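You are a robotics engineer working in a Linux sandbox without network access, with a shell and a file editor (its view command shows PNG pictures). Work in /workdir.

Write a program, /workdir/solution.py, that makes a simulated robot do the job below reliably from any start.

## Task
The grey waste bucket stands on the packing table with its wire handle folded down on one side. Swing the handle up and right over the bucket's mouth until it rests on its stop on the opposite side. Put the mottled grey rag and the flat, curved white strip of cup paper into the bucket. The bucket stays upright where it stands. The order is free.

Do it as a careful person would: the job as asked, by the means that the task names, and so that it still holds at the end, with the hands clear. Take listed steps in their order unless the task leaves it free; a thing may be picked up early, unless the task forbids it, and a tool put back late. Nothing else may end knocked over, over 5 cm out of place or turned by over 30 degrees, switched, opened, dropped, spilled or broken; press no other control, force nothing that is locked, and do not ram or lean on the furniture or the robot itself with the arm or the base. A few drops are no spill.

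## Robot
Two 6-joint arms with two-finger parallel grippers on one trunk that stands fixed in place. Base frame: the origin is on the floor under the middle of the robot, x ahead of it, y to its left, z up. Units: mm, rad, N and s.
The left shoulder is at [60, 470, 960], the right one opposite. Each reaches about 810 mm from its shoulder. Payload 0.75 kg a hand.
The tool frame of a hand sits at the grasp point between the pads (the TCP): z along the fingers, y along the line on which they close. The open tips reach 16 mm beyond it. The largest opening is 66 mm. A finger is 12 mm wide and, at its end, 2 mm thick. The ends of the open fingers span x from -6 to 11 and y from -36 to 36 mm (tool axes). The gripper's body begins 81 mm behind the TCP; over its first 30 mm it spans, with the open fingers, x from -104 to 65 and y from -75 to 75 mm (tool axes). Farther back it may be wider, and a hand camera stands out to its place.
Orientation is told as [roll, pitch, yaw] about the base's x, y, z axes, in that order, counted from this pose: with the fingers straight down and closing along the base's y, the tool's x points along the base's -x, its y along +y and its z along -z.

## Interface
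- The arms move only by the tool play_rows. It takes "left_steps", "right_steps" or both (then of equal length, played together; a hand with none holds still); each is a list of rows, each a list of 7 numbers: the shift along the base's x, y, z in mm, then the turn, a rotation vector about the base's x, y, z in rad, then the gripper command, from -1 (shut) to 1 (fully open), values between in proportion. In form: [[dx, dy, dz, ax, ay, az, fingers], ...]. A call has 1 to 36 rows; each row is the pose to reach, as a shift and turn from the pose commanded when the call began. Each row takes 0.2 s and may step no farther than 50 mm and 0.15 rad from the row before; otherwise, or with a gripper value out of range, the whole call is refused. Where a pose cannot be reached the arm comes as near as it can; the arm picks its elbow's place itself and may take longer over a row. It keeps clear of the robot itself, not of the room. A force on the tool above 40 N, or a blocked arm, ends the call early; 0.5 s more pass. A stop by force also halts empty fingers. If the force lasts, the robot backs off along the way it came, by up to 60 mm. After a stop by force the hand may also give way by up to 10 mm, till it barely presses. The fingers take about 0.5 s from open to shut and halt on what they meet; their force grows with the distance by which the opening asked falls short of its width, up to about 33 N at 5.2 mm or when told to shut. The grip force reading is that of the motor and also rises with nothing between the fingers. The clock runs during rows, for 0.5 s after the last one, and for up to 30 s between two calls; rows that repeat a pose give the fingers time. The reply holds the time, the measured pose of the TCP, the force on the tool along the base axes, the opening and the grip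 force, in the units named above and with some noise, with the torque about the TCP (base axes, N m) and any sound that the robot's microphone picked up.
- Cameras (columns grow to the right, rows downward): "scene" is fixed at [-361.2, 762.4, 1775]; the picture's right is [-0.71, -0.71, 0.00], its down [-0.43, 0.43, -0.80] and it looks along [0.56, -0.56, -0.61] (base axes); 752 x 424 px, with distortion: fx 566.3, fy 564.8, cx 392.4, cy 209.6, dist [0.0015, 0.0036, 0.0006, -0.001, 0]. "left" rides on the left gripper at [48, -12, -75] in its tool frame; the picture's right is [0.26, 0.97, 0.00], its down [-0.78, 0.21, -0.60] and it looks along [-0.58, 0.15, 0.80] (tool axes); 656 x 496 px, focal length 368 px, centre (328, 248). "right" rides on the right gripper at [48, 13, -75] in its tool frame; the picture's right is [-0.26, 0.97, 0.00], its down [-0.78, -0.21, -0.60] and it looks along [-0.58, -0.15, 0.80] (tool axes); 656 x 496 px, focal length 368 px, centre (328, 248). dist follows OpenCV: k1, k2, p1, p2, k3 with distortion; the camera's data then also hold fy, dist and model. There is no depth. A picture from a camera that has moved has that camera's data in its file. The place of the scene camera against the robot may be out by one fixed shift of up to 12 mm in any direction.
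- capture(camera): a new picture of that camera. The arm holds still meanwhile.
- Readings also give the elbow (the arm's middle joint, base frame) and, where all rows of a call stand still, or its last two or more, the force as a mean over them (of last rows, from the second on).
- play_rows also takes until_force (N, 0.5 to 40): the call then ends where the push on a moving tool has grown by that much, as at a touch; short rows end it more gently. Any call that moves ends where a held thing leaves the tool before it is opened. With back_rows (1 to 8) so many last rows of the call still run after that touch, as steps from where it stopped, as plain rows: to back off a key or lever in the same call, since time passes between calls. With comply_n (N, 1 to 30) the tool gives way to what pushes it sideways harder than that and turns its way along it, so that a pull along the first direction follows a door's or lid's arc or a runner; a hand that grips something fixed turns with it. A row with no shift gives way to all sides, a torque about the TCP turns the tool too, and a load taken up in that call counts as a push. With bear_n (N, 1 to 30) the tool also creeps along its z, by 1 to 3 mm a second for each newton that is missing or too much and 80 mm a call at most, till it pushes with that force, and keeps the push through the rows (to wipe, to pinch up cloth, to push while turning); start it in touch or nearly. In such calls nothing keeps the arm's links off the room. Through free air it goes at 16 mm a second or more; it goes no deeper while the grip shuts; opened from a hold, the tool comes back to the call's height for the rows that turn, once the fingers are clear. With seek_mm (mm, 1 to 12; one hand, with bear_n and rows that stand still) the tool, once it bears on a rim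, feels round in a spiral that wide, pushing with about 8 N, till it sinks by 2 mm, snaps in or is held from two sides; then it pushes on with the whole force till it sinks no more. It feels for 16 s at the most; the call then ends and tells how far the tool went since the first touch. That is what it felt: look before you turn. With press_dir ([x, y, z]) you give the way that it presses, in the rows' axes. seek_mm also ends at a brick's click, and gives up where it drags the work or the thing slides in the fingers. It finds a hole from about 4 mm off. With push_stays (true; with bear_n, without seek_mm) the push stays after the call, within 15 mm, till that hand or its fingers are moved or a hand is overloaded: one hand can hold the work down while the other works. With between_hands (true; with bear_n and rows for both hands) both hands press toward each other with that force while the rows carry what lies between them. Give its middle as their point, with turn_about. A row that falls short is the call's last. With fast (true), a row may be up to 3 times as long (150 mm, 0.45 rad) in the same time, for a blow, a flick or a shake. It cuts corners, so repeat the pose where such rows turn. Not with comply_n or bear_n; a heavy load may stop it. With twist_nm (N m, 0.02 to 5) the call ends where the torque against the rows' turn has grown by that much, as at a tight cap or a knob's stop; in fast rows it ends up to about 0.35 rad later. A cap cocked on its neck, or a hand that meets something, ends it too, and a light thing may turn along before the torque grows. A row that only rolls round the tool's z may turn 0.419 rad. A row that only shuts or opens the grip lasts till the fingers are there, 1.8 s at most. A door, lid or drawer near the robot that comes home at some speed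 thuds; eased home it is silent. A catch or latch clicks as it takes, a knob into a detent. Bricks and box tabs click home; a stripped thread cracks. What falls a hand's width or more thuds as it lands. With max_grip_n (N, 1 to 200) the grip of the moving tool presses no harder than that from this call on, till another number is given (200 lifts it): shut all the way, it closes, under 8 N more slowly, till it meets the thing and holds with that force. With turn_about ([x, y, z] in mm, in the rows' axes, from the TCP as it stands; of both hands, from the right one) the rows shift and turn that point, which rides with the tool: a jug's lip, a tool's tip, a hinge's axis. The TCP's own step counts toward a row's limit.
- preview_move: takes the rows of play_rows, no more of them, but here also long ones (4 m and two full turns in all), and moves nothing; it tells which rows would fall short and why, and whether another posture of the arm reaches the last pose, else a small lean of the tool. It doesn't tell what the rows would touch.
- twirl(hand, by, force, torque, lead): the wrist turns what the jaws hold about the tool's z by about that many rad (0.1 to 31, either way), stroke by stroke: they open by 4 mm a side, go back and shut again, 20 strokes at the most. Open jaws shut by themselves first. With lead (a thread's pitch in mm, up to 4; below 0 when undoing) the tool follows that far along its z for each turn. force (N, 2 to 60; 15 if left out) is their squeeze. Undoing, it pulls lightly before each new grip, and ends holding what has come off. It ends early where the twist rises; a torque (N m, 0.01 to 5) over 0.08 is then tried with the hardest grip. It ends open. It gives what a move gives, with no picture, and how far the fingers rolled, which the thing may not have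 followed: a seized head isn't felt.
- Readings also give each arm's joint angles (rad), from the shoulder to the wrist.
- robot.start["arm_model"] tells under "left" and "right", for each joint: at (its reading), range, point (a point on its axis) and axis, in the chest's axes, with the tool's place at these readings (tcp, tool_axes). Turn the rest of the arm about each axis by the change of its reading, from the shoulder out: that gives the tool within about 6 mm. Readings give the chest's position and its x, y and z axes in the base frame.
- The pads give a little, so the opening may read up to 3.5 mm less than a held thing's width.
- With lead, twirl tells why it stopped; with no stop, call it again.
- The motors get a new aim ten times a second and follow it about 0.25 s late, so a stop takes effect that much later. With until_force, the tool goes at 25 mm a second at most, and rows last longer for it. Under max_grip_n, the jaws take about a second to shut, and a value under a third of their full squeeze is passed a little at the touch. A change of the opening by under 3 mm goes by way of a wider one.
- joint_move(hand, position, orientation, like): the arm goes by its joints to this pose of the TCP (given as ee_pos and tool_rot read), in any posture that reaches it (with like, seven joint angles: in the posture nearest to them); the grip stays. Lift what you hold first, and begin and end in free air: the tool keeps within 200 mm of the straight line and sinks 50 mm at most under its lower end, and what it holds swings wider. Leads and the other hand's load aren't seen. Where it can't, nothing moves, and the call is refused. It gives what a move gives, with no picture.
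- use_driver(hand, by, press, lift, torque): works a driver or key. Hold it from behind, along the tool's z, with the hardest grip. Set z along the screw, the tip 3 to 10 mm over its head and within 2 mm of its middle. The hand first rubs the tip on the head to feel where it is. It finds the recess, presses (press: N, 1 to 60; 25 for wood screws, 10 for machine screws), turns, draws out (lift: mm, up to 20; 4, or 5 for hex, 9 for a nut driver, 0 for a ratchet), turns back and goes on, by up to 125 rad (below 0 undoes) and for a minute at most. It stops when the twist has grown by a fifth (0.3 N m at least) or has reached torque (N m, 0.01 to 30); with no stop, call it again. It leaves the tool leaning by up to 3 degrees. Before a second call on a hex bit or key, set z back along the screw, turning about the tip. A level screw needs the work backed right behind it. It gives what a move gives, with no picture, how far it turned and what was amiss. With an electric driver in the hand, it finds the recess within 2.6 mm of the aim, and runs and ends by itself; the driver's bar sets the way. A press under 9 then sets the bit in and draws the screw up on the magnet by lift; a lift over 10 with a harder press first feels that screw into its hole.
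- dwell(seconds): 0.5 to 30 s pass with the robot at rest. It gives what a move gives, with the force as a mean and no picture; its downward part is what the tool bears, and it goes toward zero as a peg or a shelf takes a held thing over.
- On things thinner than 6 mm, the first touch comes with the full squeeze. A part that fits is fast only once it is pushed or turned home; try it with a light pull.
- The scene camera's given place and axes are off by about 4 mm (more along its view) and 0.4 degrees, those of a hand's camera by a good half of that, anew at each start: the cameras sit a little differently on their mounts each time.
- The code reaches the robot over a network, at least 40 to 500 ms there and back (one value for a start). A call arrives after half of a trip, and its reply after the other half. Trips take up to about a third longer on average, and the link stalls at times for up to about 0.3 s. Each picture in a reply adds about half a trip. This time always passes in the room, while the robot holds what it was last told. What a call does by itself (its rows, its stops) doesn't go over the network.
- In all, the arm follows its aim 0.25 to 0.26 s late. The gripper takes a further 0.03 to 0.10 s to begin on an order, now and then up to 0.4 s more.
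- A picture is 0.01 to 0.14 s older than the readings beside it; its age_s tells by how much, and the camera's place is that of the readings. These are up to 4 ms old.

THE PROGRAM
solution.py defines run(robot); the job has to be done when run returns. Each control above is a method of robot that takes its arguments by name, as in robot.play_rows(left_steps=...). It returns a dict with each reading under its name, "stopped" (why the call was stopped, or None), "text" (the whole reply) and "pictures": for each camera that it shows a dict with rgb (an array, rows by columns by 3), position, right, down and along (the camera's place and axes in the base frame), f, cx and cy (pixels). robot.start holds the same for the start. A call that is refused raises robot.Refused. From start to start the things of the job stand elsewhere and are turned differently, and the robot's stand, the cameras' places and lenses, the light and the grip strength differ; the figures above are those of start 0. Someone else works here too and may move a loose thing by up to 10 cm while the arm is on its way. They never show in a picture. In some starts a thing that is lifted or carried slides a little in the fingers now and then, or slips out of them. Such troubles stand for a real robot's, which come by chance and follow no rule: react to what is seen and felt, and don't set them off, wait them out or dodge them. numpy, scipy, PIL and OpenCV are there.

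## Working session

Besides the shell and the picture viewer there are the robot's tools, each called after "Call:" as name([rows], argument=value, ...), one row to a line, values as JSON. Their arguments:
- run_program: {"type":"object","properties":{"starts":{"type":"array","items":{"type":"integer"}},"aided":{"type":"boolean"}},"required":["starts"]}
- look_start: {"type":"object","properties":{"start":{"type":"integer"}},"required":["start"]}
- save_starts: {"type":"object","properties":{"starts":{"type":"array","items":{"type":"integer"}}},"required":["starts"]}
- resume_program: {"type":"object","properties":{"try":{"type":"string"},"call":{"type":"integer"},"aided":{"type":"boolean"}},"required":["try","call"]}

Start 0 reads:
time: 0.0
left_ee_pos: [300.4, 470.1, 1157.9]
left_tool_rot: [0.0, 0.007, -0.002]
left_force: [0.0, 0.2, -0.2]
left_ft_torque: [-0.01, 0.09, -0.01]
left_opening: 66.3
left_grasp_force: 0.1
left_joint angles: [-0.002, -0.335, 0.0, 1.585, 0.0, 1.901, -0.003]
left_elbow: [16.4, 469.3, 1262.2]
right_ee_pos: [300.3, -470.3, 1158.2]
right_tool_rot: [-0.002, 0.007, 0.002]
right_force: [0.6, -0.1, -0.4]
right_ft_torque: [-0.04, -0.06, -0.01]
right_opening: 65.7
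right_grasp_force: 0.0
right_joint angles: [0.0, -0.337, 0.0, 1.585, -0.002, 1.901, -0.003]
right_elbow: [16.5, -470.2, 1265.6]
chest position: [-0.0, -0.0, 960.2]
chest axes: [[1.0, 0.0, 0.0], [0.0, 1.0, 0.0], [0.0, 0.0, 1.0]]
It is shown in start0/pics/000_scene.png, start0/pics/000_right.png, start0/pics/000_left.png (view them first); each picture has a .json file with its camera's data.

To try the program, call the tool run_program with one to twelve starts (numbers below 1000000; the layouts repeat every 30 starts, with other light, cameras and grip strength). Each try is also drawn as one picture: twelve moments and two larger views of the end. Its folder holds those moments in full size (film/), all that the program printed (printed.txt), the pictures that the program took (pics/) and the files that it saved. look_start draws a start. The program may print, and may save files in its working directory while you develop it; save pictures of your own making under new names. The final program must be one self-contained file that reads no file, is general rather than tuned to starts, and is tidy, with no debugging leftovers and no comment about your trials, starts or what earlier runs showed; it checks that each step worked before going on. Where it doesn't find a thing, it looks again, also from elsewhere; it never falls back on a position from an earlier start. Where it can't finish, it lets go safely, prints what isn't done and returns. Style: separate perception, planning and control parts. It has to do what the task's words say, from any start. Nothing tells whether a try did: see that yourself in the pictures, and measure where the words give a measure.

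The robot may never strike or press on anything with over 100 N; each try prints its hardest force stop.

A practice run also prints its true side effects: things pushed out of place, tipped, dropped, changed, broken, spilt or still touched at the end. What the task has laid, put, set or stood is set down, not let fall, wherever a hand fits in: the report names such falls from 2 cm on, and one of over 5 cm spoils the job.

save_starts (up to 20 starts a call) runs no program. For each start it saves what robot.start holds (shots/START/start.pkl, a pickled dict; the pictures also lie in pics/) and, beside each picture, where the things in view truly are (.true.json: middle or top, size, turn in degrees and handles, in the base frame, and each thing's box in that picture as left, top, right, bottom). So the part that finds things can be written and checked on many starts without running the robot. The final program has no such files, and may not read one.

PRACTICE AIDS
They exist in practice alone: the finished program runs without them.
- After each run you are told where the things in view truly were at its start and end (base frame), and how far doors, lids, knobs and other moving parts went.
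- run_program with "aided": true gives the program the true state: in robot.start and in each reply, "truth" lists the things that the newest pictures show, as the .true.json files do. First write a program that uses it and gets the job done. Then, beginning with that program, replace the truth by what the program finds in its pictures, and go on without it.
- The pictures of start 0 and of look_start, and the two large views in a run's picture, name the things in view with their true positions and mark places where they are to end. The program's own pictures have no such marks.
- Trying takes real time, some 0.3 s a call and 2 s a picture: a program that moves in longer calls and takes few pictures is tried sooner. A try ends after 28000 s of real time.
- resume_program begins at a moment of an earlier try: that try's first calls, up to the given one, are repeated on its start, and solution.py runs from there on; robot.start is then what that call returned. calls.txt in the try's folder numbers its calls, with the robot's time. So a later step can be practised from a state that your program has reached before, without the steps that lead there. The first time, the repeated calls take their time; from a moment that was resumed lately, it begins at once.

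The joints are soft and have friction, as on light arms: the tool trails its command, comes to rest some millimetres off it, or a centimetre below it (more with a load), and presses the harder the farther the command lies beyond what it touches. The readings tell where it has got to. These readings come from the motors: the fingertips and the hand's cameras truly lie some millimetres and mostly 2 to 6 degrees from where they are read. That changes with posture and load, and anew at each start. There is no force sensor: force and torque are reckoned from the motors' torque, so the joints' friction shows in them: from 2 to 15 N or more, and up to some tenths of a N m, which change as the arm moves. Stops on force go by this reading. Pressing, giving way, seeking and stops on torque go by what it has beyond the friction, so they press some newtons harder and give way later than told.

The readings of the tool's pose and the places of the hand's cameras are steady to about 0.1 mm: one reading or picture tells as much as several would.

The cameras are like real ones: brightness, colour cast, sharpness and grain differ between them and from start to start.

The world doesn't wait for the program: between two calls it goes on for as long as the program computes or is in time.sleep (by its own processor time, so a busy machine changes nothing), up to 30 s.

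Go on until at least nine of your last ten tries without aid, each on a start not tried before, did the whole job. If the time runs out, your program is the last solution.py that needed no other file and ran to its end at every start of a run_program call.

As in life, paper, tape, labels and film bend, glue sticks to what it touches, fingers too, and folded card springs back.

```bash
cd /workdir; ls -laR . | head -50; cat start0/pics/*.json; python3 -c "import numpy, scipy, cv2, PIL, sys; print(sys.version, numpy.__version__, scipy.__version__, cv2.__version__, PIL.__version__)"; nproc; free -g
```

```text
.:
total 16
drwxr-xr-x  4 agent agent 4096 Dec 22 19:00 .
drwxr-xr-x 22 root  root  4096 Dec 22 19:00 ..
drwxr-xr-x  2 agent agent 4096 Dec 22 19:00 pics
drwxr-xr-x  3 agent agent 4096 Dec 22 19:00 start0

./pics:
total 8
drwxr-xr-x 2 agent agent 4096 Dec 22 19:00 .
drwxr-xr-x 4 agent agent 4096 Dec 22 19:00 ..

./start0:
total 12
drwxr-xr-x 3 agent agent 4096 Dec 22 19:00 .
drwxr-xr-x 4 agent agent 4096 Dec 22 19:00 ..
drwxr-xr-x 2 agent agent 4096 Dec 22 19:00 pics

./start0/pics:
total 1248
drwxr-xr-x 2 agent agent   4096 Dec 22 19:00 .
drwxr-xr-x 3 agent agent   4096 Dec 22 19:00 ..
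-rw-r--r-- 1 agent agent    191 Jan  1  1970 000_left.json
-rw-r--r-- 1 agent agent 413721 Jan  1  1970 000_left.png
-rw-r--r-- 1 agent agent    199 Jan  1  1970 000_right.json
-rw-r--r-- 1 agent agent 398406 Jan  1  1970 000_right.png
-rw-r--r-- 1 agent agent    274 Jan  1  1970 000_scene.json
-rw-r--r-- 1 agent agent 437731 Jan  1  1970 000_scene.png
{"position": [253.3, 457.8, 1232.1], "right": [-0.2547, 0.967, 0.0021], "down": [0.781, 0.2044, 0.59], "along": [0.5701, 0.152, -0.8073], "f": 367.5, "cx": 328.0, "cy": 248.0, "age_s": 0.114}{"position": [251.7, -457.8, 1234.0], "right": [0.2534, 0.9673, -0.0032], "down": [0.7813, -0.2027, 0.5903], "along": [0.5704, -0.1521, -0.8072], "f": 367.5, "cx": 328.0, "cy": 248.0, "age_s": 0.108}{"position": [-361.2, 762.4, 1775.0], "right": [-0.7052, -0.709, 0.0], "down": [-0.4299, 0.4275, -0.7952], "along": [0.5639, -0.5608, -0.6063], "f": 566.3, "cx": 392.4, "cy": 209.6, "fy": 564.8, "dist": [0.0015, 0.0036, 0.0006, -0.001, 0], "model": "radial", "age_s": 0.122}3.13.15 (main, Aug  5 2026, 12:25:43) [GCC 15.3.0] 2.3.5 1.16.1 4.12.0 12.3.0
2
               total        used        free      shared  buff/cache   available
Mem:               3           0           3           0           0           3
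Swap:              0           0           0
```

View /workdir/start0/pics/000_scene.png

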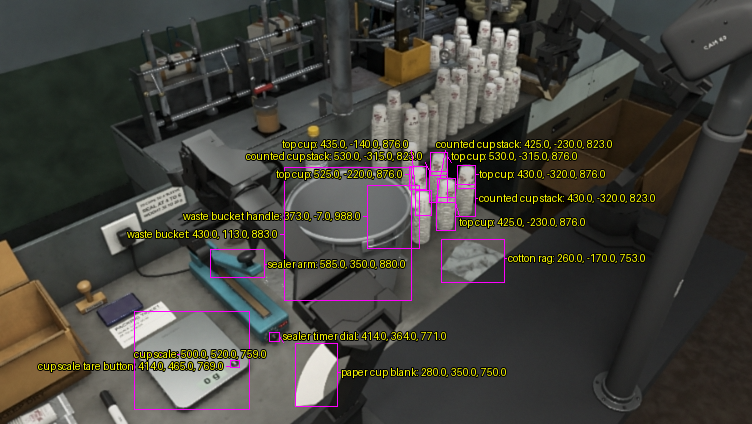

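View /workdir/start0/pics/000_right.png

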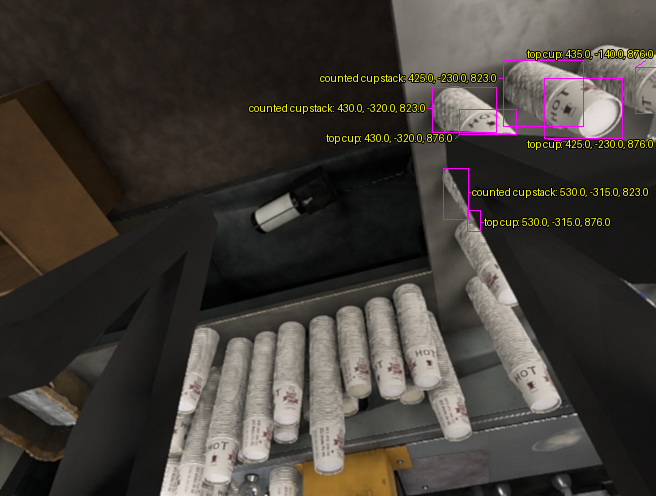

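View /workdir/start0/pics/000_left.png

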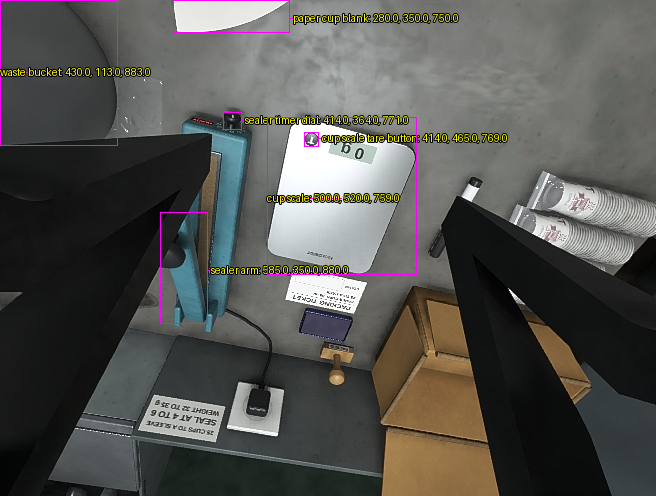

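Call:
save_starts(starts=[0,1,2,3,4,5,6,7,8,9,10,11,12,13,14,15,16,17,18,19])

```text
shots/0: start.pkl, pics/000_scene.true.json, pics/000_right.true.json, pics/000_left.true.json
shots/1: start.pkl, pics/000_scene.true.json, pics/000_right.true.json, pics/000_left.true.json
shots/2: start.pkl, pics/000_scene.true.json, pics/000_right.true.json, pics/000_left.true.json
shots/3: start.pkl, pics/000_scene.true.json, pics/000_right.true.json, pics/000_left.true.json
shots/4: start.pkl, pics/000_scene.true.json, pics/000_right.true.json, pics/000_left.true.json
shots/5: start.pkl, pics/000_scene.true.json, pics/000_right.true.json, pics/000_left.true.json
shots/6: start.pkl, pics/000_scene.true.json, pics/000_right.true.json, pics/000_left.true.json
shots/7: start.pkl, pics/000_scene.true.json, pics/000_right.true.json, pics/000_left.true.json
shots/8: start.pkl, pics/000_scene.true.json, pics/000_right.true.json, pics/000_left.true.json
shots/9: start.pkl, pics/000_scene.true.json, pics/000_right.true.json, pics/000_left.true.json
shots/10: start.pkl, pics/000_scene.true.json, pics/000_right.true.json, pics/000_left.true.json
shots/11: start.pkl, pics/000_scene.true.json, pics/000_right.true.json, pics/000_left.true.json
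shots/12: start.pkl, pics/000_scene.true.json, pics/000_right.true.json, pics/000_left.true.json
shots/13: start.pkl, pics/000_scene.true.json, pics/000_right.true.json, pics/000_left.true.json
shots/14: start.pkl, pics/000_scene.true.json, pics/000_right.true.json, pics/000_left.true.json
shots/15: start.pkl, pics/000_scene.true.json, pics/000_right.true.json, pics/000_left.true.json
shots/16: start.pkl, pics/000_scene.true.json, pics/000_right.true.json, pics/000_left.true.json
shots/17: start.pkl, pics/000_scene.true.json, pics/000_right.true.json, pics/000_left.true.json
shots/18: start.pkl, pics/000_scene.true.json, pics/000_right.true.json, pics/000_left.true.json
shots/19: start.pkl, pics/000_scene.true.json, pics/000_right.true.json, pics/000_left.true.json
```

```bash
cd /workdir; ls shots/0 shots/0/pics; cat shots/0/pics/000_scene.true.json; echo; python3 -c "
import pickle, numpy as np
d=pickle.load(open('shots/0/start.pkl','rb'))
for k,v in d.items():
    if k=='pictures':
        for c,p in v.items():
            print(c,{a:(b.shape if hasattr(b,'shape') and a=='rgb' else b) for a,b in p.items()})
    else: print(k,':',v)
"
```

```text
shots/0:
pics
start.pkl

shots/0/pics:
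000_left.json
000_left.png
000_left.true.json
000_right.json
000_right.png
000_right.true.json
000_scene.json
000_scene.png
000_scene.true.json
{"time_s": 0.0, "things": [{"name": "waste bucket handle", "centre": [373.0, -7.0, 988.0], "handles": [[367.0, -19.0, 988.0]], "moves": "turns", "axis": [0.9, -0.43, 0.0], "pivot": [430.0, 113.0, 995.0], "now": 93.0, "shut_open": [93.0, -93.0], "box": [367, 185, 419, 248]}, {"name": "cotton rag", "centre": [260.0, -170.0, 753.0], "corners": [[338.0, -218.0, 756.0], [311.0, -84.0, 752.0], [179.0, -119.0, 751.0], [207.0, -257.0, 751.0]], "top_z": 760.0, "own_corners": [[179.0, -119.0, 751.0], [207.0, -257.0, 751.0], [338.0, -218.0, 756.0], [311.0, -84.0, 752.0]], "lies_open": 0.93, "box": [441, 239, 504, 282]}, {"name": "waste bucket", "centre": [430.0, 113.0, 883.0], "size": [280.0, 276.0, 265.0], "yaw": -25.0, "tilt": 0, "foot_top_z": [750.0, 1016.0], "box": [284, 167, 411, 300]}, {"name": "paper cup blank", "centre": [280.0, 350.0, 750.0], "corners": [[339.0, 288.0, 750.0], [250.0, 430.0, 750.0], [217.0, 385.0, 750.0], [284.0, 278.0, 750.0]], "top_z": 750.0, "own_corners": [[217.0, 385.0, 750.0], [284.0, 278.0, 750.0], [339.0, 288.0, 750.0], [250.0, 430.0, 750.0]], "lies_open": 1.0, "box": [295, 343, 337, 406]}, {"name": "top cup", "centre": [430.0, -320.0, 876.0], "size": [49.0, 49.0, 50.0], "yaw": -90.0, "tilt": 0, "foot_top_z": [851.0, 901.0], "box": [457, 165, 475, 188]}, {"name": "counted cup stack", "centre": [430.0, -320.0, 823.0], "size": [50.0, 50.0, 147.0], "yaw": -90.0, "tilt": 0, "foot_top_z": [750.0, 897.0], "box": [455, 184, 475, 216]}, {"name": "top cup", "centre": [425.0, -230.0, 876.0], "size": [49.0, 49.0, 50.0], "yaw": -23.0, "tilt": 0, "foot_top_z": [851.0, 901.0], "box": [437, 178, 455, 202]}, {"name": "top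 cup", "centre": [530.0, -315.0, 876.0], "size": [49.0, 49.0, 50.0], "yaw": 111.0, "tilt": 0, "foot_top_z": [851.0, 901.0], "box": [430, 152, 447, 175]}, {"name": "cup scale tare button", "centre": [414.0, 465.0, 769.0], "handles": [[414.0, 465.0, 771.0]], "moves": "slides", "axis": [0.0, 0.0, -1.0], "now": -0.0, "shut_open": [0.0, 2.0], "box": [230, 360, 239, 367]}, {"name": "sealer arm", "centre": [585.0, 350.0, 880.0], "handles": [[499.0, 350.0, 961.0]], "moves": "turns", "axis": [0.0, 1.0, 0.0], "pivot": [722.0, 350.0, 817.0], "now": 24.0, "shut_open": [24.0, 0.0], "box": [210, 249, 264, 277]}, {"name": "sealer timer dial", "centre": [414.0, 364.0, 771.0], "handles": [[412.0, 364.0, 771.0]], "moves": "turns", "axis": [1.0, 0.0, 0.0], "pivot": [425.0, 364.0, 771.0], "now": 105.0, "shut_open": [0.0, 245.0], "box": [269, 332, 279, 341]}, {"name": "counted cup stack", "centre": [425.0, -230.0, 823.0], "size": [50.0, 50.0, 147.0], "yaw": -23.0, "tilt": 0, "foot_top_z": [750.0, 897.0], "box": [436, 197, 455, 230]}, {"name": "counted cup stack", "centre": [530.0, -315.0, 823.0], "size": [50.0, 50.0, 147.0], "yaw": 111.0, "tilt": 0, "foot_top_z": [750.0, 897.0], "box": [429, 171, 447, 202]}, {"name": "top cup", "centre": [525.0, -220.0, 876.0], "size": [49.0, 49.0, 50.0], "yaw": 178.0, "tilt": 0, "foot_top_z": [851.0, 901.0], "box": [409, 166, 426, 189]}, {"name": "cup scale", "centre": [500.0, 520.0, 759.0], "size": [170.0, 220.0, 18.0], "yaw": -90.0, "tilt": 0, "foot_top_z": [750.0, 768.0], "box": [134, 311, 249, 409]}, {"name": "top cup", "centre": [435.0, -140.0, 876.0], "size": [49.0, 49.0, 50.0], "yaw": 44.0, "tilt": 0, "foot_top_z": [851.0, 901.0], "box": [415, 190, 431, 215]}]}
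stopped : None
text : time: 0.0
left_ee_pos: [300.4, 470.1, 1157.9]
left_tool_rot: [0.0, 0.007, -0.002]
left_force: [0.0, 0.2, -0.2]
left_ft_torque: [-0.01, 0.09, -0.01]
left_opening: 66.3
left_grasp_force: 0.1
left_joint angles: [-0.002, -0.335, 0.0, 1.585, 0.0, 1.901, -0.003]
left_elbow: [16.4, 469.3, 1262.2]
right_ee_pos: [300.3, -470.3, 1158.2]
right_tool_rot: [-0.002, 0.007, 0.002]
right_force: [0.6, -0.1, -0.4]
right_ft_torque: [-0.04, -0.06, -0.01]
right_opening: 65.7
right_grasp_force: 0.0
right_joint angles: [0.0, -0.337, 0.0, 1.585, -0.002, 1.901, -0.003]
right_elbow: [16.5, -470.2, 1265.6]
chest position: [-0.0, -0.0, 960.2]
chest axes: [[1.0, 0.0, 0.0], [0.0, 1.0, 0.0], [0.0, 0.0, 1.0]]
time : 0.0
left_ee_pos : [300.4, 470.1, 1157.9]
left_tool_rot : [0.0, 0.007, -0.002]
left_force : [0.0, 0.2, -0.2]
left_ft_torque : [-0.01, 0.09, -0.01]
left_opening : 66.3
left_grasp_force : 0.1
left_joint angles : [-0.002, -0.335, 0.0, 1.585, 0.0, 1.901, -0.003]
left_elbow : [16.4, 469.3, 1262.2]
right_ee_pos : [300.3, -470.3, 1158.2]
right_tool_rot : [-0.002, 0.007, 0.002]
right_force : [0.6, -0.1, -0.4]
right_ft_torque : [-0.04, -0.06, -0.01]
right_opening : 65.7
right_grasp_force : 0.0
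right_joint angles : [0.0, -0.337, 0.0, 1.585, -0.002, 1.901, -0.003]
right_elbow : [16.5, -470.2, 1265.6]
chest position : [-0.0, -0.0, 960.2]
chest axes : [[1.0, 0.0, 0.0], [0.0, 1.0, 0.0], [0.0, 0.0, 1.0]]
scene {'position': array([-361.2,  762.4, 1775. ]), 'right': array([-0.7052, -0.709 ,  0.    ]), 'down': array([-0.4299,  0.4275, -0.7952]), 'along': array([ 0.5639, -0.5608, -0.6063]), 'f': 566.3, 'cx': 392.4, 'cy': 209.6, 'fy': 564.8, 'dist': array([ 0.0015,  0.0036,  0.0006, -0.001 ,  0.    ]), 'model': 'radial', 'age_s': 0.122, 'rgb': (424, 752, 3)}
right {'position': array([ 251.7, -457.8, 1234. ]), 'right': array([ 0.2534,  0.9673, -0.0032]), 'down': array([ 0.7813, -0.2027,  0.5903]), 'along': array([ 0.5704, -0.1521, -0.8072]), 'f': 367.5, 'cx': 328.0, 'cy': 248.0, 'age_s': 0.108, 'rgb': (496, 656, 3)}
left {'position': array([ 253.3,  457.8, 1232.1]), 'right': array([-0.2547,  0.967 ,  0.0021]), 'down': array([0.781 , 0.2044, 0.59  ]), 'along': array([ 0.5701,  0.152 , -0.8073]), 'f': 367.5, 'cx': 328.0, 'cy': 248.0, 'age_s': 0.114, 'rgb': (496, 656, 3)}
arm_model : {'left': {'at': [-0.00157, -0.33563, 0.0, 1.58528, 0.00087, 1.90031, -0.00419], 'range': [[-3.05433, 3.05433], [-1.81514, 1.22173], [0.0, 0.0], [0.03491, 3.10669], [-3.05433, 3.05433], [-1.8326, 2.19911], [-3.05433, 3.05433]], 'point': [[60.0, 470.0, -48.0], [60.0, 470.0, 0.0], [60.0, 470.0, 0.0], [17.4, 469.9, 302.9], [207.2, 470.2, 366.0], [302.1, 470.4, 397.6], [301.2, 470.3, 292.8]], 'axis': [[0.0, 0.0, -1.0], [-0.0016, 1.0, 0.0], [0.0, 0.0, 0.0], [-0.0016, 1.0, 0.0], [-0.9489, -0.0016, -0.3157], [-0.0014, 1.0, -0.0008], [0.0084, 0.0008, 1.0]], 'slides': [False, False, False, False, False, False, False], 'tcp': [300.5, 470.2, 197.8], 'tool_axes': [[-1.0, 0.0019, 0.0076], [0.0019, 1.0, -0.0008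], [-0.0076, -0.0008, -1.0]]}, 'right': {'at': [-0.00017, -0.33598, 0.0, 1.58458, -0.00157, 1.90154, -0.00332], 'range': [[-3.05433, 3.05433], [-1.81514, 1.22173], [0.0, 0.0], [0.03491, 3.10669], [-3.05433, 3.05433], [-1.8326, 2.19911], [-3.05433, 3.05433]], 'point': [[60.0, -470.0, -48.1], [60.0, -470.0, 0.0], [60.0, -470.0, 0.0], [17.3, -470.0, 302.9], [207.0, -470.0, 366.2], [301.9, -470.0, 397.8], [301.0, -470.2, 293.1]], 'axis': [[0.0, 0.0, 1.0], [0.0001, 1.0, 0.0], [0.0, 0.0, 0.0], [0.0001, 1.0, 0.0], [0.9486, -0.0001, 0.3166], [0.0006, 1.0, -0.0015], [-0.0085, -0.0015, -1.0]], 'slides': [False, False, False, False, False, False, False], 'tcp': [300.2, -470.3, 198.1], 'tool_axes': [[-1.0, -0.0018, 0.0077], [-0.0018, 1.0, -0.0015], [-0.0077, -0.0015, -1.0]]}}
```

Call:
save_starts(starts=[20,21,22,23,24,25,26,27,28,29])

```text
shots/20: start.pkl, pics/000_scene.true.json, pics/000_right.true.json, pics/000_left.true.json
shots/21: start.pkl, pics/000_scene.true.json, pics/000_right.true.json, pics/000_left.true.json
shots/22: start.pkl, pics/000_scene.true.json, pics/000_right.true.json, pics/000_left.true.json
shots/23: start.pkl, pics/000_scene.true.json, pics/000_right.true.json, pics/000_left.true.json
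shots/24: start.pkl, pics/000_scene.true.json, pics/000_right.true.json, pics/000_left.true.json
shots/25: start.pkl, pics/000_scene.true.json, pics/000_right.true.json, pics/000_left.true.json
shots/26: start.pkl, pics/000_scene.true.json, pics/000_right.true.json, pics/000_left.true.json
shots/27: start.pkl, pics/000_scene.true.json, pics/000_right.true.json, pics/000_left.true.json
shots/28: start.pkl, pics/000_scene.true.json, pics/000_right.true.json, pics/000_left.true.json
shots/29: start.pkl, pics/000_scene.true.json, pics/000_right.true.json, pics/000_left.true.json
```

```bash
cd /workdir; python3 -c "
import json,pickle
for s in range(30):
    try: t=json.load(open(f'shots/{s}/pics/000_scene.true.json'))['things']
    except Exception as e: print(s,e); continue
    d={x['name']:x for x in t}
    st=pickle.load(open(f'shots/{s}/start.pkl','rb'))
    b=d.get('waste bucket'); h=d.get('waste bucket handle'); r=d.get('cotton rag'); p=d.get('paper cup blank')
    print(s,'B',b and (b['centre'],b['yaw'],b['size']),'H',h and (h['handles'],h['now'],h['shut_open'],h['pivot'][2]),'R',r and (r['centre'],r['top_z']),'P',p and p['centre'], st['left_ee_pos'], st['pictures']['scene']['position'], st['pictures']['scene']['rgb'].shape)
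"
```

```text
0 B ([430.0, 113.0, 883.0], -25.0, [280.0, 276.0, 265.0]) H ([[367.0, -19.0, 988.0]], 93.0, [93.0, -93.0], 995.0) R ([260.0, -170.0, 753.0], 760.0) P [280.0, 350.0, 750.0] [300.4, 470.1, 1157.9] [-361.2  762.4 1775. ] (424, 752, 3)
1 B ([484.0, 94.0, 883.0], 6.0, [280.0, 276.0, 265.0]) H ([[500.0, -51.0, 988.0]], 93.0, [93.0, -93.0], 995.0) R ([260.0, -220.0, 753.0], 760.0) P [280.0, 300.0, 750.0] [300.4, 469.9, 1157.7] [ -96.6  473.9 1680.6] (424, 752, 3)
2 B ([491.0, -23.0, 883.0], -81.0, [280.0, 276.0, 265.0]) H ([[347.0, -47.0, 988.0]], 93.0, [93.0, -93.0], 995.0) R ([310.0, -270.0, 753.0], 760.0) P [330.0, 250.0, 750.0] [300.3, 469.9, 1157.6] [ -57.4 -506.3 1709.6] (424, 752, 3)
3 B ([437.0, 67.0, 883.0], -20.0, [280.0, 276.0, 265.0]) H ([[386.0, -70.0, 988.0]], 93.0, [93.0, -93.0], 995.0) R ([260.0, -220.0, 753.0], 760.0) P [280.0, 300.0, 750.0] [300.5, 469.7, 1158.0] [ 199.4  699.4 1647.1] (424, 752, 3)
4 B ([470.0, 61.0, 883.0], 67.0, [280.0, 276.0, 265.0]) H ([[604.0, 5.0, 988.0]], 93.0, [93.0, -93.0], 995.0) R ([360.0, -220.0, 753.0], 760.0) P [380.0, 300.0, 750.0] [300.0, 470.1, 1157.8] [-236.1  594.  2011.9] (424, 752, 3)
5 B ([447.0, 41.0, 883.0], 1.0, [280.0, 276.0, 265.0]) H ([[448.0, -105.0, 988.0]], 93.0, [93.0, -93.0], 995.0) R ([310.0, -220.0, 753.0], 760.0) P [330.0, 300.0, 750.0] [300.2, 469.4, 1158.4] [  94.7  625.5 1681.1] (424, 752, 3)
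6 B ([383.0, 24.0, 883.0], -1.0, [280.0, 276.0, 265.0]) H ([[379.0, -122.0, 988.0]], 93.0, [93.0, -93.0], 995.0) R ([260.0, -220.0, 753.0], 760.0) P [280.0, 300.0, 750.0] [300.2, 469.8, 1158.1] [ 999.6  169.2 1670.4] (424, 752, 3)
7 B ([434.0, 54.0, 883.0], 82.0, [280.0, 276.0, 265.0]) H ([[578.0, 34.0, 988.0]], 93.0, [93.0, -93.0], 995.0) R ([260.0, -220.0, 753.0], 760.0) P [280.0, 300.0, 750.0] [300.2, 469.6, 1158.4] [1282.1  281.4 1842.2] (424, 752, 3)
8 B ([453.0, -20.0, 883.0], -4.0, [280.0, 276.0, 265.0]) H ([[442.0, -165.0, 988.0]], 93.0, [93.0, -93.0], 995.0) R ([310.0, -270.0, 753.0], 760.0) P [330.0, 250.0, 750.0] [300.6, 469.5, 1157.7] [-128.5 -417.7 1707.1] (424, 752, 3)
9 B ([448.0, 64.0, 883.0], 81.0, [280.0, 276.0, 265.0]) H ([[592.0, 42.0, 988.0]], 93.0, [93.0, -93.0], 995.0) R ([260.0, -220.0, 753.0], 760.0) P [280.0, 300.0, 750.0] [299.9, 469.6, 1157.6] [-183.  -870.9 1827. ] (424, 752, 3)
10 B ([508.0, 86.0, 883.0], -2.0, [280.0, 276.0, 265.0]) H ([[502.0, -60.0, 988.0]], 93.0, [93.0, -93.0], 995.0) R ([260.0, -220.0, 753.0], 760.0) P [280.0, 300.0, 750.0] [300.2, 470.0, 1158.0] [ 587.3 -801.9 1540.5] (424, 752, 3)
11 B ([456.0, 88.0, 883.0], 83.0, [280.0, 276.0, 265.0]) H ([[601.0, 71.0, 988.0]], 93.0, [93.0, -93.0], 995.0) R ([260.0, -220.0, 753.0], 760.0) P [280.0, 300.0, 750.0] [300.3, 470.1, 1157.9] [1109.4  186.2 1532.1] (424, 752, 3)
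12 B ([466.0, 91.0, 883.0], -77.0, [280.0, 276.0, 265.0]) H ([[324.0, 58.0, 988.0]], 93.0, [93.0, -93.0], 995.0) R ([260.0, -170.0, 753.0], 760.0) P [280.0, 350.0, 750.0] [300.3, 469.9, 1157.9] [ 148.2 -729.6 1585.1] (424, 752, 3)
13 B ([355.0, 57.0, 883.0], -24.0, [280.0, 276.0, 265.0]) H ([[296.0, -77.0, 987.0]], 93.0, [93.0, -93.0], 995.0) R ([260.0, -220.0, 753.0], 760.0) P [280.0, 300.0, 750.0] [300.3, 470.2, 1158.4] [1266.7  395.4 1774.5] (424, 752, 3)
14 B ([484.0, 25.0, 883.0], 0.0, [280.0, 276.0, 265.0]) H ([[484.0, -121.0, 988.0]], 93.0, [93.0, -93.0], 995.0) R ([310.0, -270.0, 753.0], 760.0) P [330.0, 250.0, 750.0] [300.4, 469.7, 1157.8] [1199.   125.6 1580.6] (424, 752, 3)
15 B ([498.0, 80.0, 883.0], -2.0, [280.0, 276.0, 265.0]) H ([[493.0, -66.0, 988.0]], 93.0, [93.0, -93.0], 995.0) R ([310.0, -170.0, 753.0], 760.0) P [330.0, 350.0, 750.0] [300.3, 470.0, 1158.3] [ 176.8 -677.1 1658.6] (424, 752, 3)
16 B ([462.0, -6.0, 883.0], 5.0, [280.0, 276.0, 265.0]) H ([[474.0, -151.0, 988.0]], 93.0, [93.0, -93.0], 995.0) R ([310.0, -270.0, 753.0], 760.0) P [330.0, 250.0, 750.0] [300.1, 470.3, 1158.0] [ -25.8 -439.8 1758.3] (424, 752, 3)
17 B ([442.0, 139.0, 883.0], -1.0, [280.0, 276.0, 265.0]) H ([[440.0, -7.0, 988.0]], 93.0, [93.0, -93.0], 995.0) R ([260.0, -170.0, 753.0], 760.0) P [280.0, 350.0, 750.0] [300.2, 469.6, 1157.6] [ 427.6  705.  1669.6] (424, 752, 3)
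18 B ([449.0, 61.0, 883.0], -23.0, [280.0, 276.0, 265.0]) H ([[391.0, -73.0, 988.0]], 93.0, [93.0, -93.0], 995.0) R ([260.0, -220.0, 753.0], 760.0) P [280.0, 300.0, 750.0] [299.9, 470.0, 1158.3] [ 873.1  229.2 1821.6] (424, 752, 3)
19 B ([477.0, 59.0, 883.0], 74.0, [280.0, 276.0, 265.0]) H ([[617.0, 18.0, 988.0]], 93.0, [93.0, -93.0], 995.0) R ([260.0, -220.0, 753.0], 760.0) P [280.0, 300.0, 750.0] [300.0, 469.7, 1157.9] [  21.9  537.2 1730.8] (424, 752, 3)
20 B ([435.0, 3.0, 883.0], -77.0, [280.0, 276.0, 265.0]) H ([[293.0, -30.0, 987.0]], 93.0, [93.0, -93.0], 995.0) R ([310.0, -270.0, 753.0], 760.0) P [330.0, 250.0, 750.0] [300.5, 469.7, 1158.1] [1057.9  146.7 2091.1] (424, 752, 3)
21 B ([411.0, 50.0, 883.0], 83.0, [280.0, 276.0, 265.0]) H ([[556.0, 33.0, 988.0]], 93.0, [93.0, -93.0], 995.0) R ([260.0, -220.0, 753.0], 760.0) P [280.0, 300.0, 750.0] [300.5, 470.4, 1158.4] [ 845.8   62.4 1797.1] (424, 752, 3)
22 B ([413.0, 66.0, 883.0], 80.0, [280.0, 276.0, 265.0]) H ([[556.0, 41.0, 988.0]], 93.0, [93.0, -93.0], 995.0) R ([260.0, -220.0, 753.0], 760.0) P [280.0, 300.0, 750.0] [300.1, 469.8, 1157.9] [ 771.3  273.9 1806.9] (424, 752, 3)
23 B ([434.0, 12.0, 883.0], -2.0, [280.0, 276.0, 265.0]) H ([[428.0, -134.0, 988.0]], 93.0, [93.0, -93.0], 995.0) R ([260.0, -220.0, 753.0], 760.0) P [280.0, 300.0, 750.0] [300.6, 470.1, 1158.3] [-110.9 -539.9 1637.3] (424, 752, 3)
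24 B ([544.0, 78.0, 883.0], -6.0, [280.0, 276.0, 265.0]) H ([[528.0, -67.0, 988.0]], 93.0, [93.0, -93.0], 995.0) R ([310.0, -220.0, 753.0], 760.0) P [330.0, 300.0, 750.0] [300.2, 469.8, 1158.5] [1088.7   38.2 1808.5] (424, 752, 3)
25 B ([339.0, 83.0, 883.0], -1.0, [280.0, 276.0, 265.0]) H ([[337.0, -63.0, 988.0]], 93.0, [93.0, -93.0], 995.0) R ([260.0, -220.0, 753.0], 760.0) P [280.0, 300.0, 750.0] [300.0, 469.7, 1158.4] [-370.7  447.4 1528.7] (424, 752, 3)
26 B ([535.0, 44.0, 883.0], 3.0, [280.0, 276.0, 265.0]) H None R ([310.0, -220.0, 753.0], 760.0) P [330.0, 300.0, 750.0] [300.5, 470.3, 1158.3] [ 538.1 1127.  1709.6] (424, 752, 3)
27 B ([460.0, 116.0, 883.0], -1.0, [280.0, 276.0, 265.0]) H ([[456.0, -30.0, 988.0]], 93.0, [93.0, -93.0], 995.0) R ([260.0, -120.0, 753.0], 760.0) P [280.0, 400.0, 750.0] [300.4, 470.1, 1158.2] [ 972.3  150.7 1839.1] (424, 752, 3)
28 B ([414.0, 61.0, 883.0], 72.0, [280.0, 276.0, 265.0]) H ([[553.0, 17.0, 988.0]], 93.0, [93.0, -93.0], 995.0) R ([260.0, -220.0, 753.0], 760.0) P [280.0, 300.0, 750.0] [300.4, 470.6, 1158.2] [1064.    44.7 2084. ] (424, 752, 3)
29 B ([476.0, 24.0, 883.0], 14.0, [280.0, 276.0, 265.0]) H ([[511.0, -118.0, 988.0]], 93.0, [93.0, -93.0], 995.0) R ([260.0, -270.0, 753.0], 760.0) P [280.0, 250.0, 750.0] [300.4, 470.2, 1158.3] [   9.   492.7 1741.5] (424, 752, 3)
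```

```bash
cd /workdir; mkdir -p dev v; cat > dev/mont.py <<'E'
import pickle, numpy as np, cv2, sys
def load(s): return pickle.load(open(f'/workdir/shots/{s}/start.pkl','rb'))
if __name__=='__main__':
    for k in range(5):
        ims=[]
        for s in range(6*k,6*k+6):
            im=load(s)['pictures']['scene']['rgb'].copy()
            cv2.putText(im,str(s),(5,25),0,0.9,(255,255,0),2)
            ims.append(im)
        m=np.vstack([np.hstack(ims[i:i+2]) for i in (0,2,4)])
        cv2.imwrite(f'/workdir/v/m{k}.png',m[...,::-1])
E
python3 dev/mont.py
```

```text
(no output)
```

View /workdir/v/m0.png

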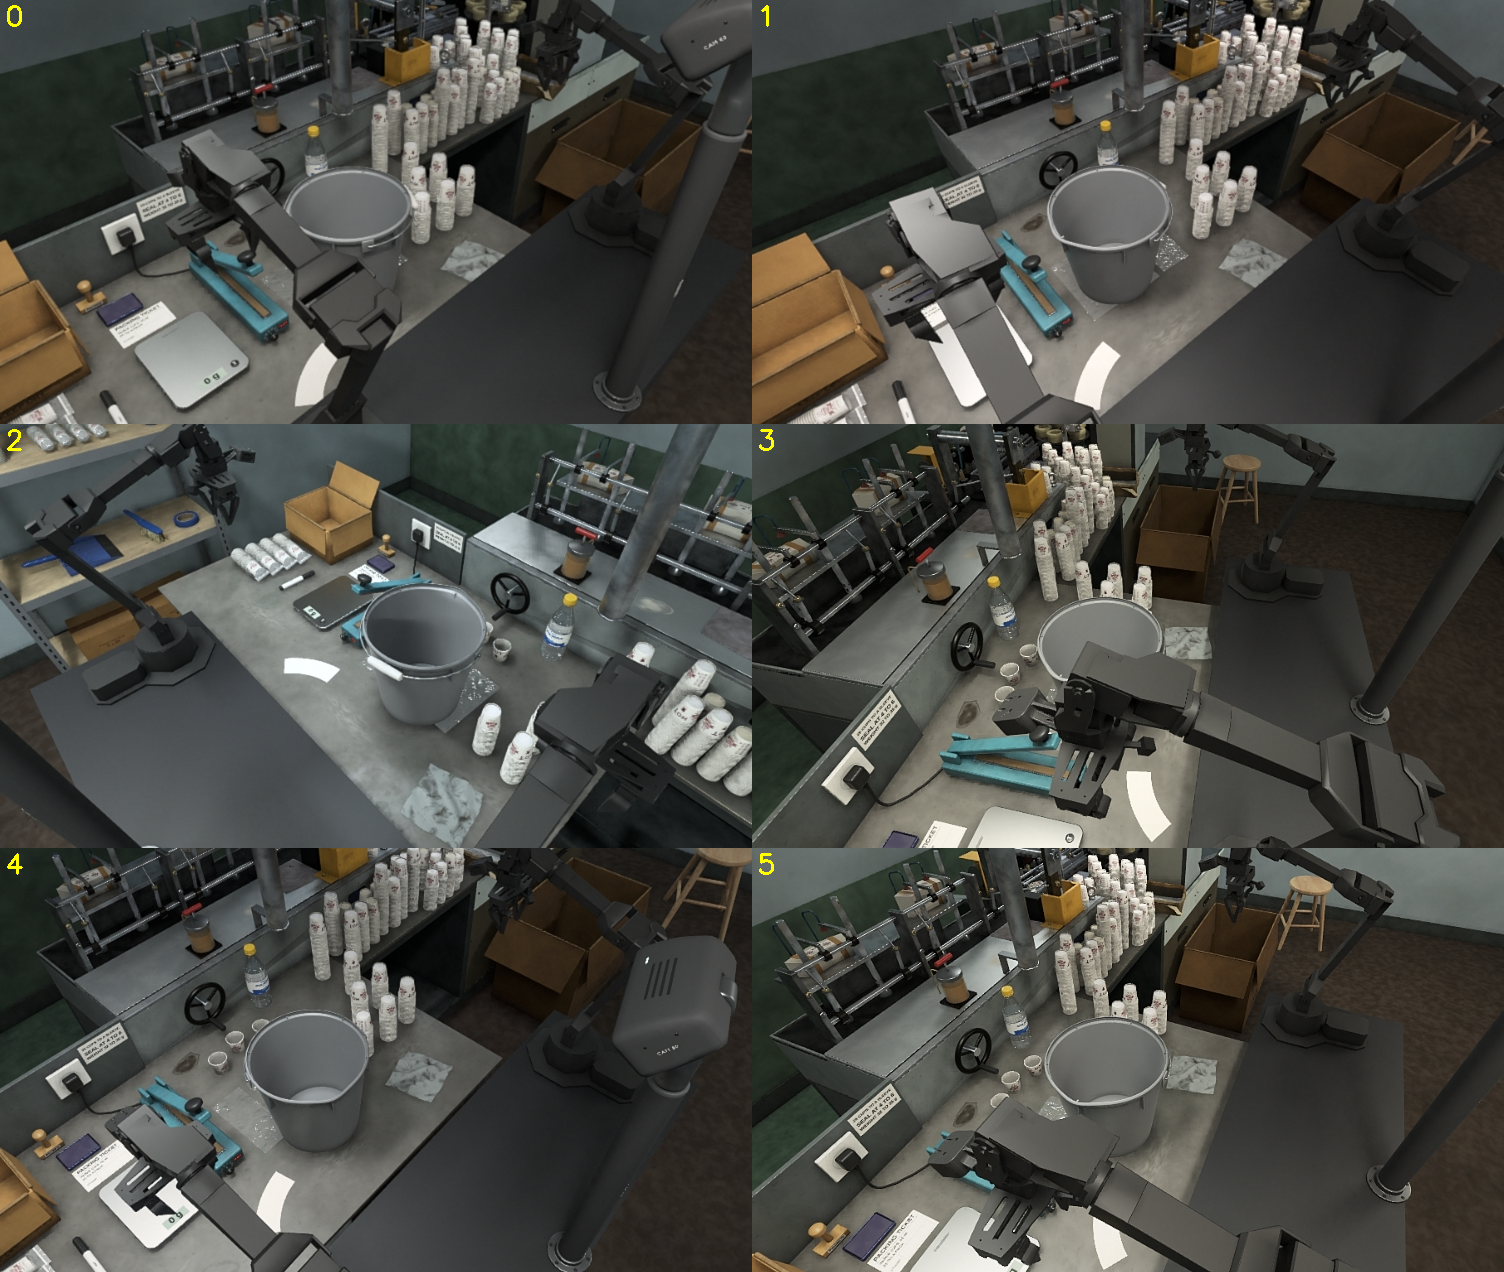

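View /workdir/v/m1.png

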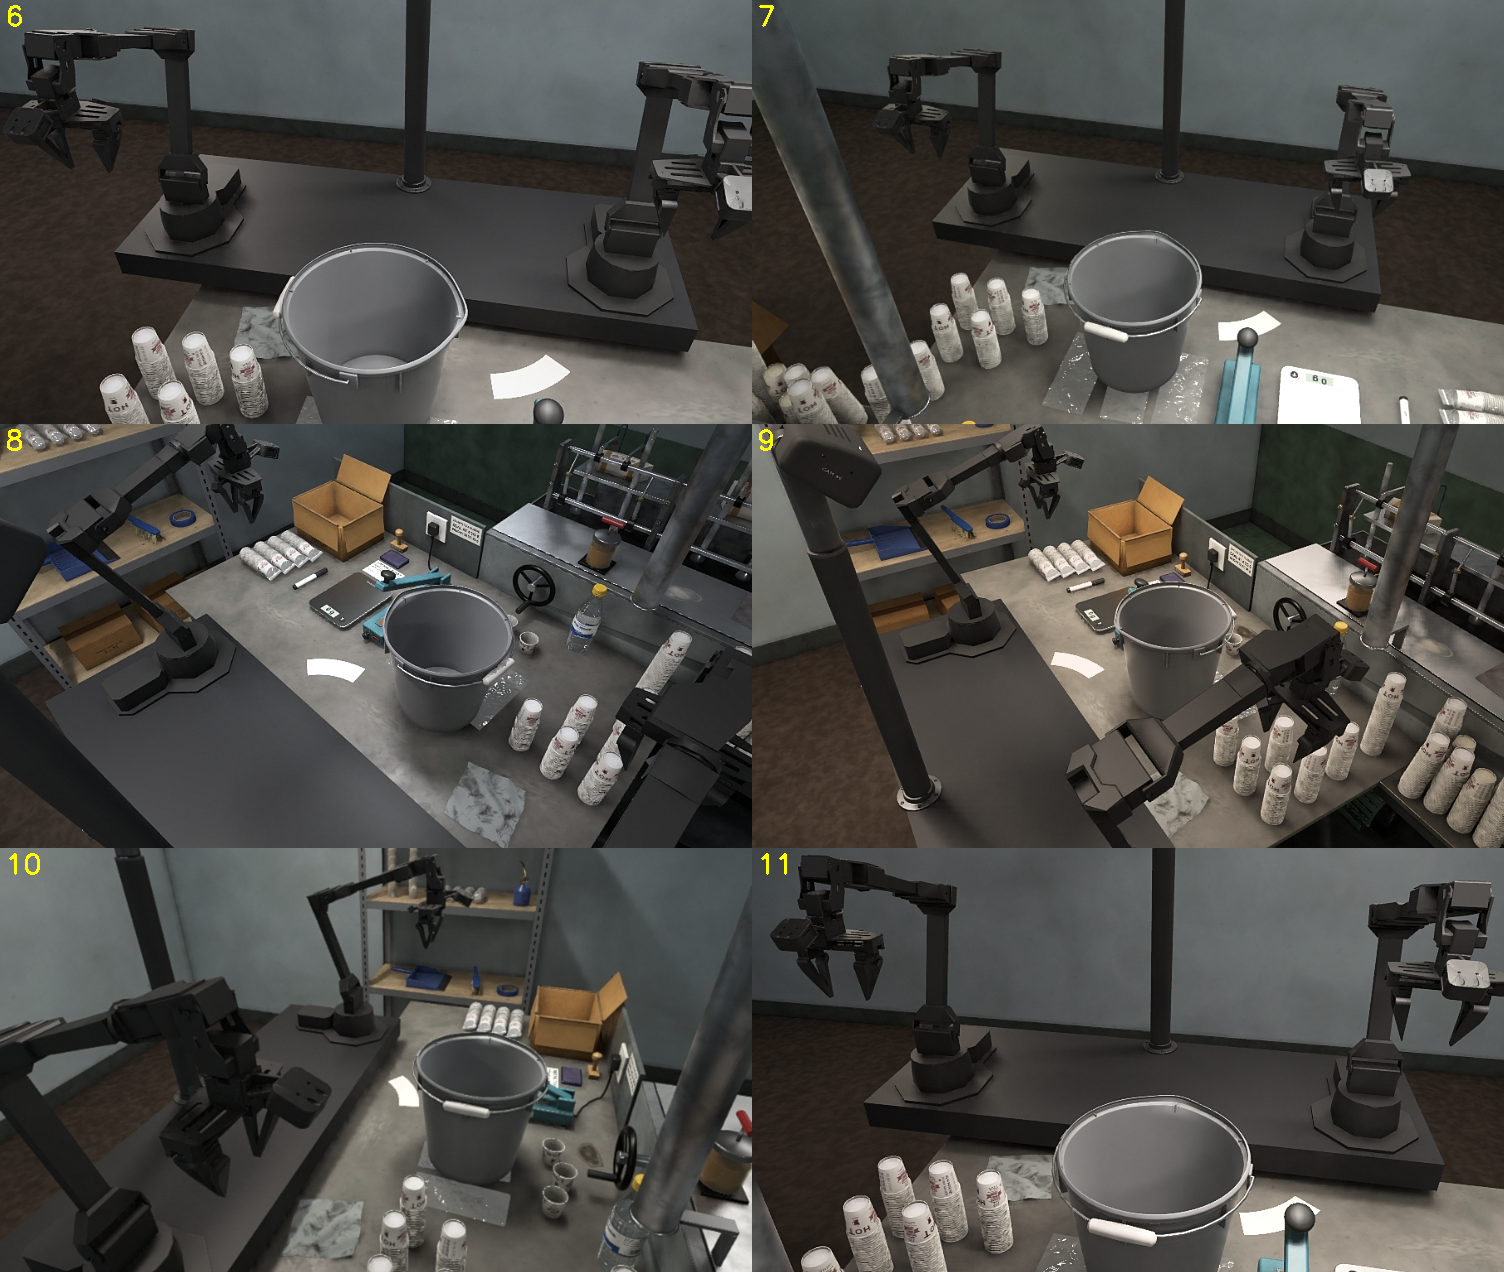

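```bash
cd /workdir; cat > dev/crop.py <<'E'
import pickle, numpy as np, cv2, json
from mont import load
ims=[]
for s in [2,6,7,8,10,11,14,18,21,22,24,17]:
    im=load(s)['pictures']['scene']['rgb']
    t={x['name']:x for x in json.load(open(f'/workdir/shots/{s}/pics/000_scene.true.json'))['things']}
    l,tp,r,b=t['waste bucket']['box']
    cx=(l+r)//2; w=int((r-l)*0.65); cy=tp+int((r-l)*0.5)
    p=cv2.copyMakeBorder(im,200,200,200,200,0)[cy-w+200:cy+w+200,cx-w+200:cx+w+200]
    p=cv2.resize(p,(440,440),interpolation=cv2.INTER_CUBIC); cv2.putText(p,str(s),(5,25),0,0.9,(255,255,0),2)
    ims.append(p)
cv2.imwrite('/workdir/v/b.png',np.vstack([np.hstack(ims[i:i+4]) for i in (0,4,8)])[...,::-1])
E
cd dev; python3 crop.py
```

```text
(no output)
```

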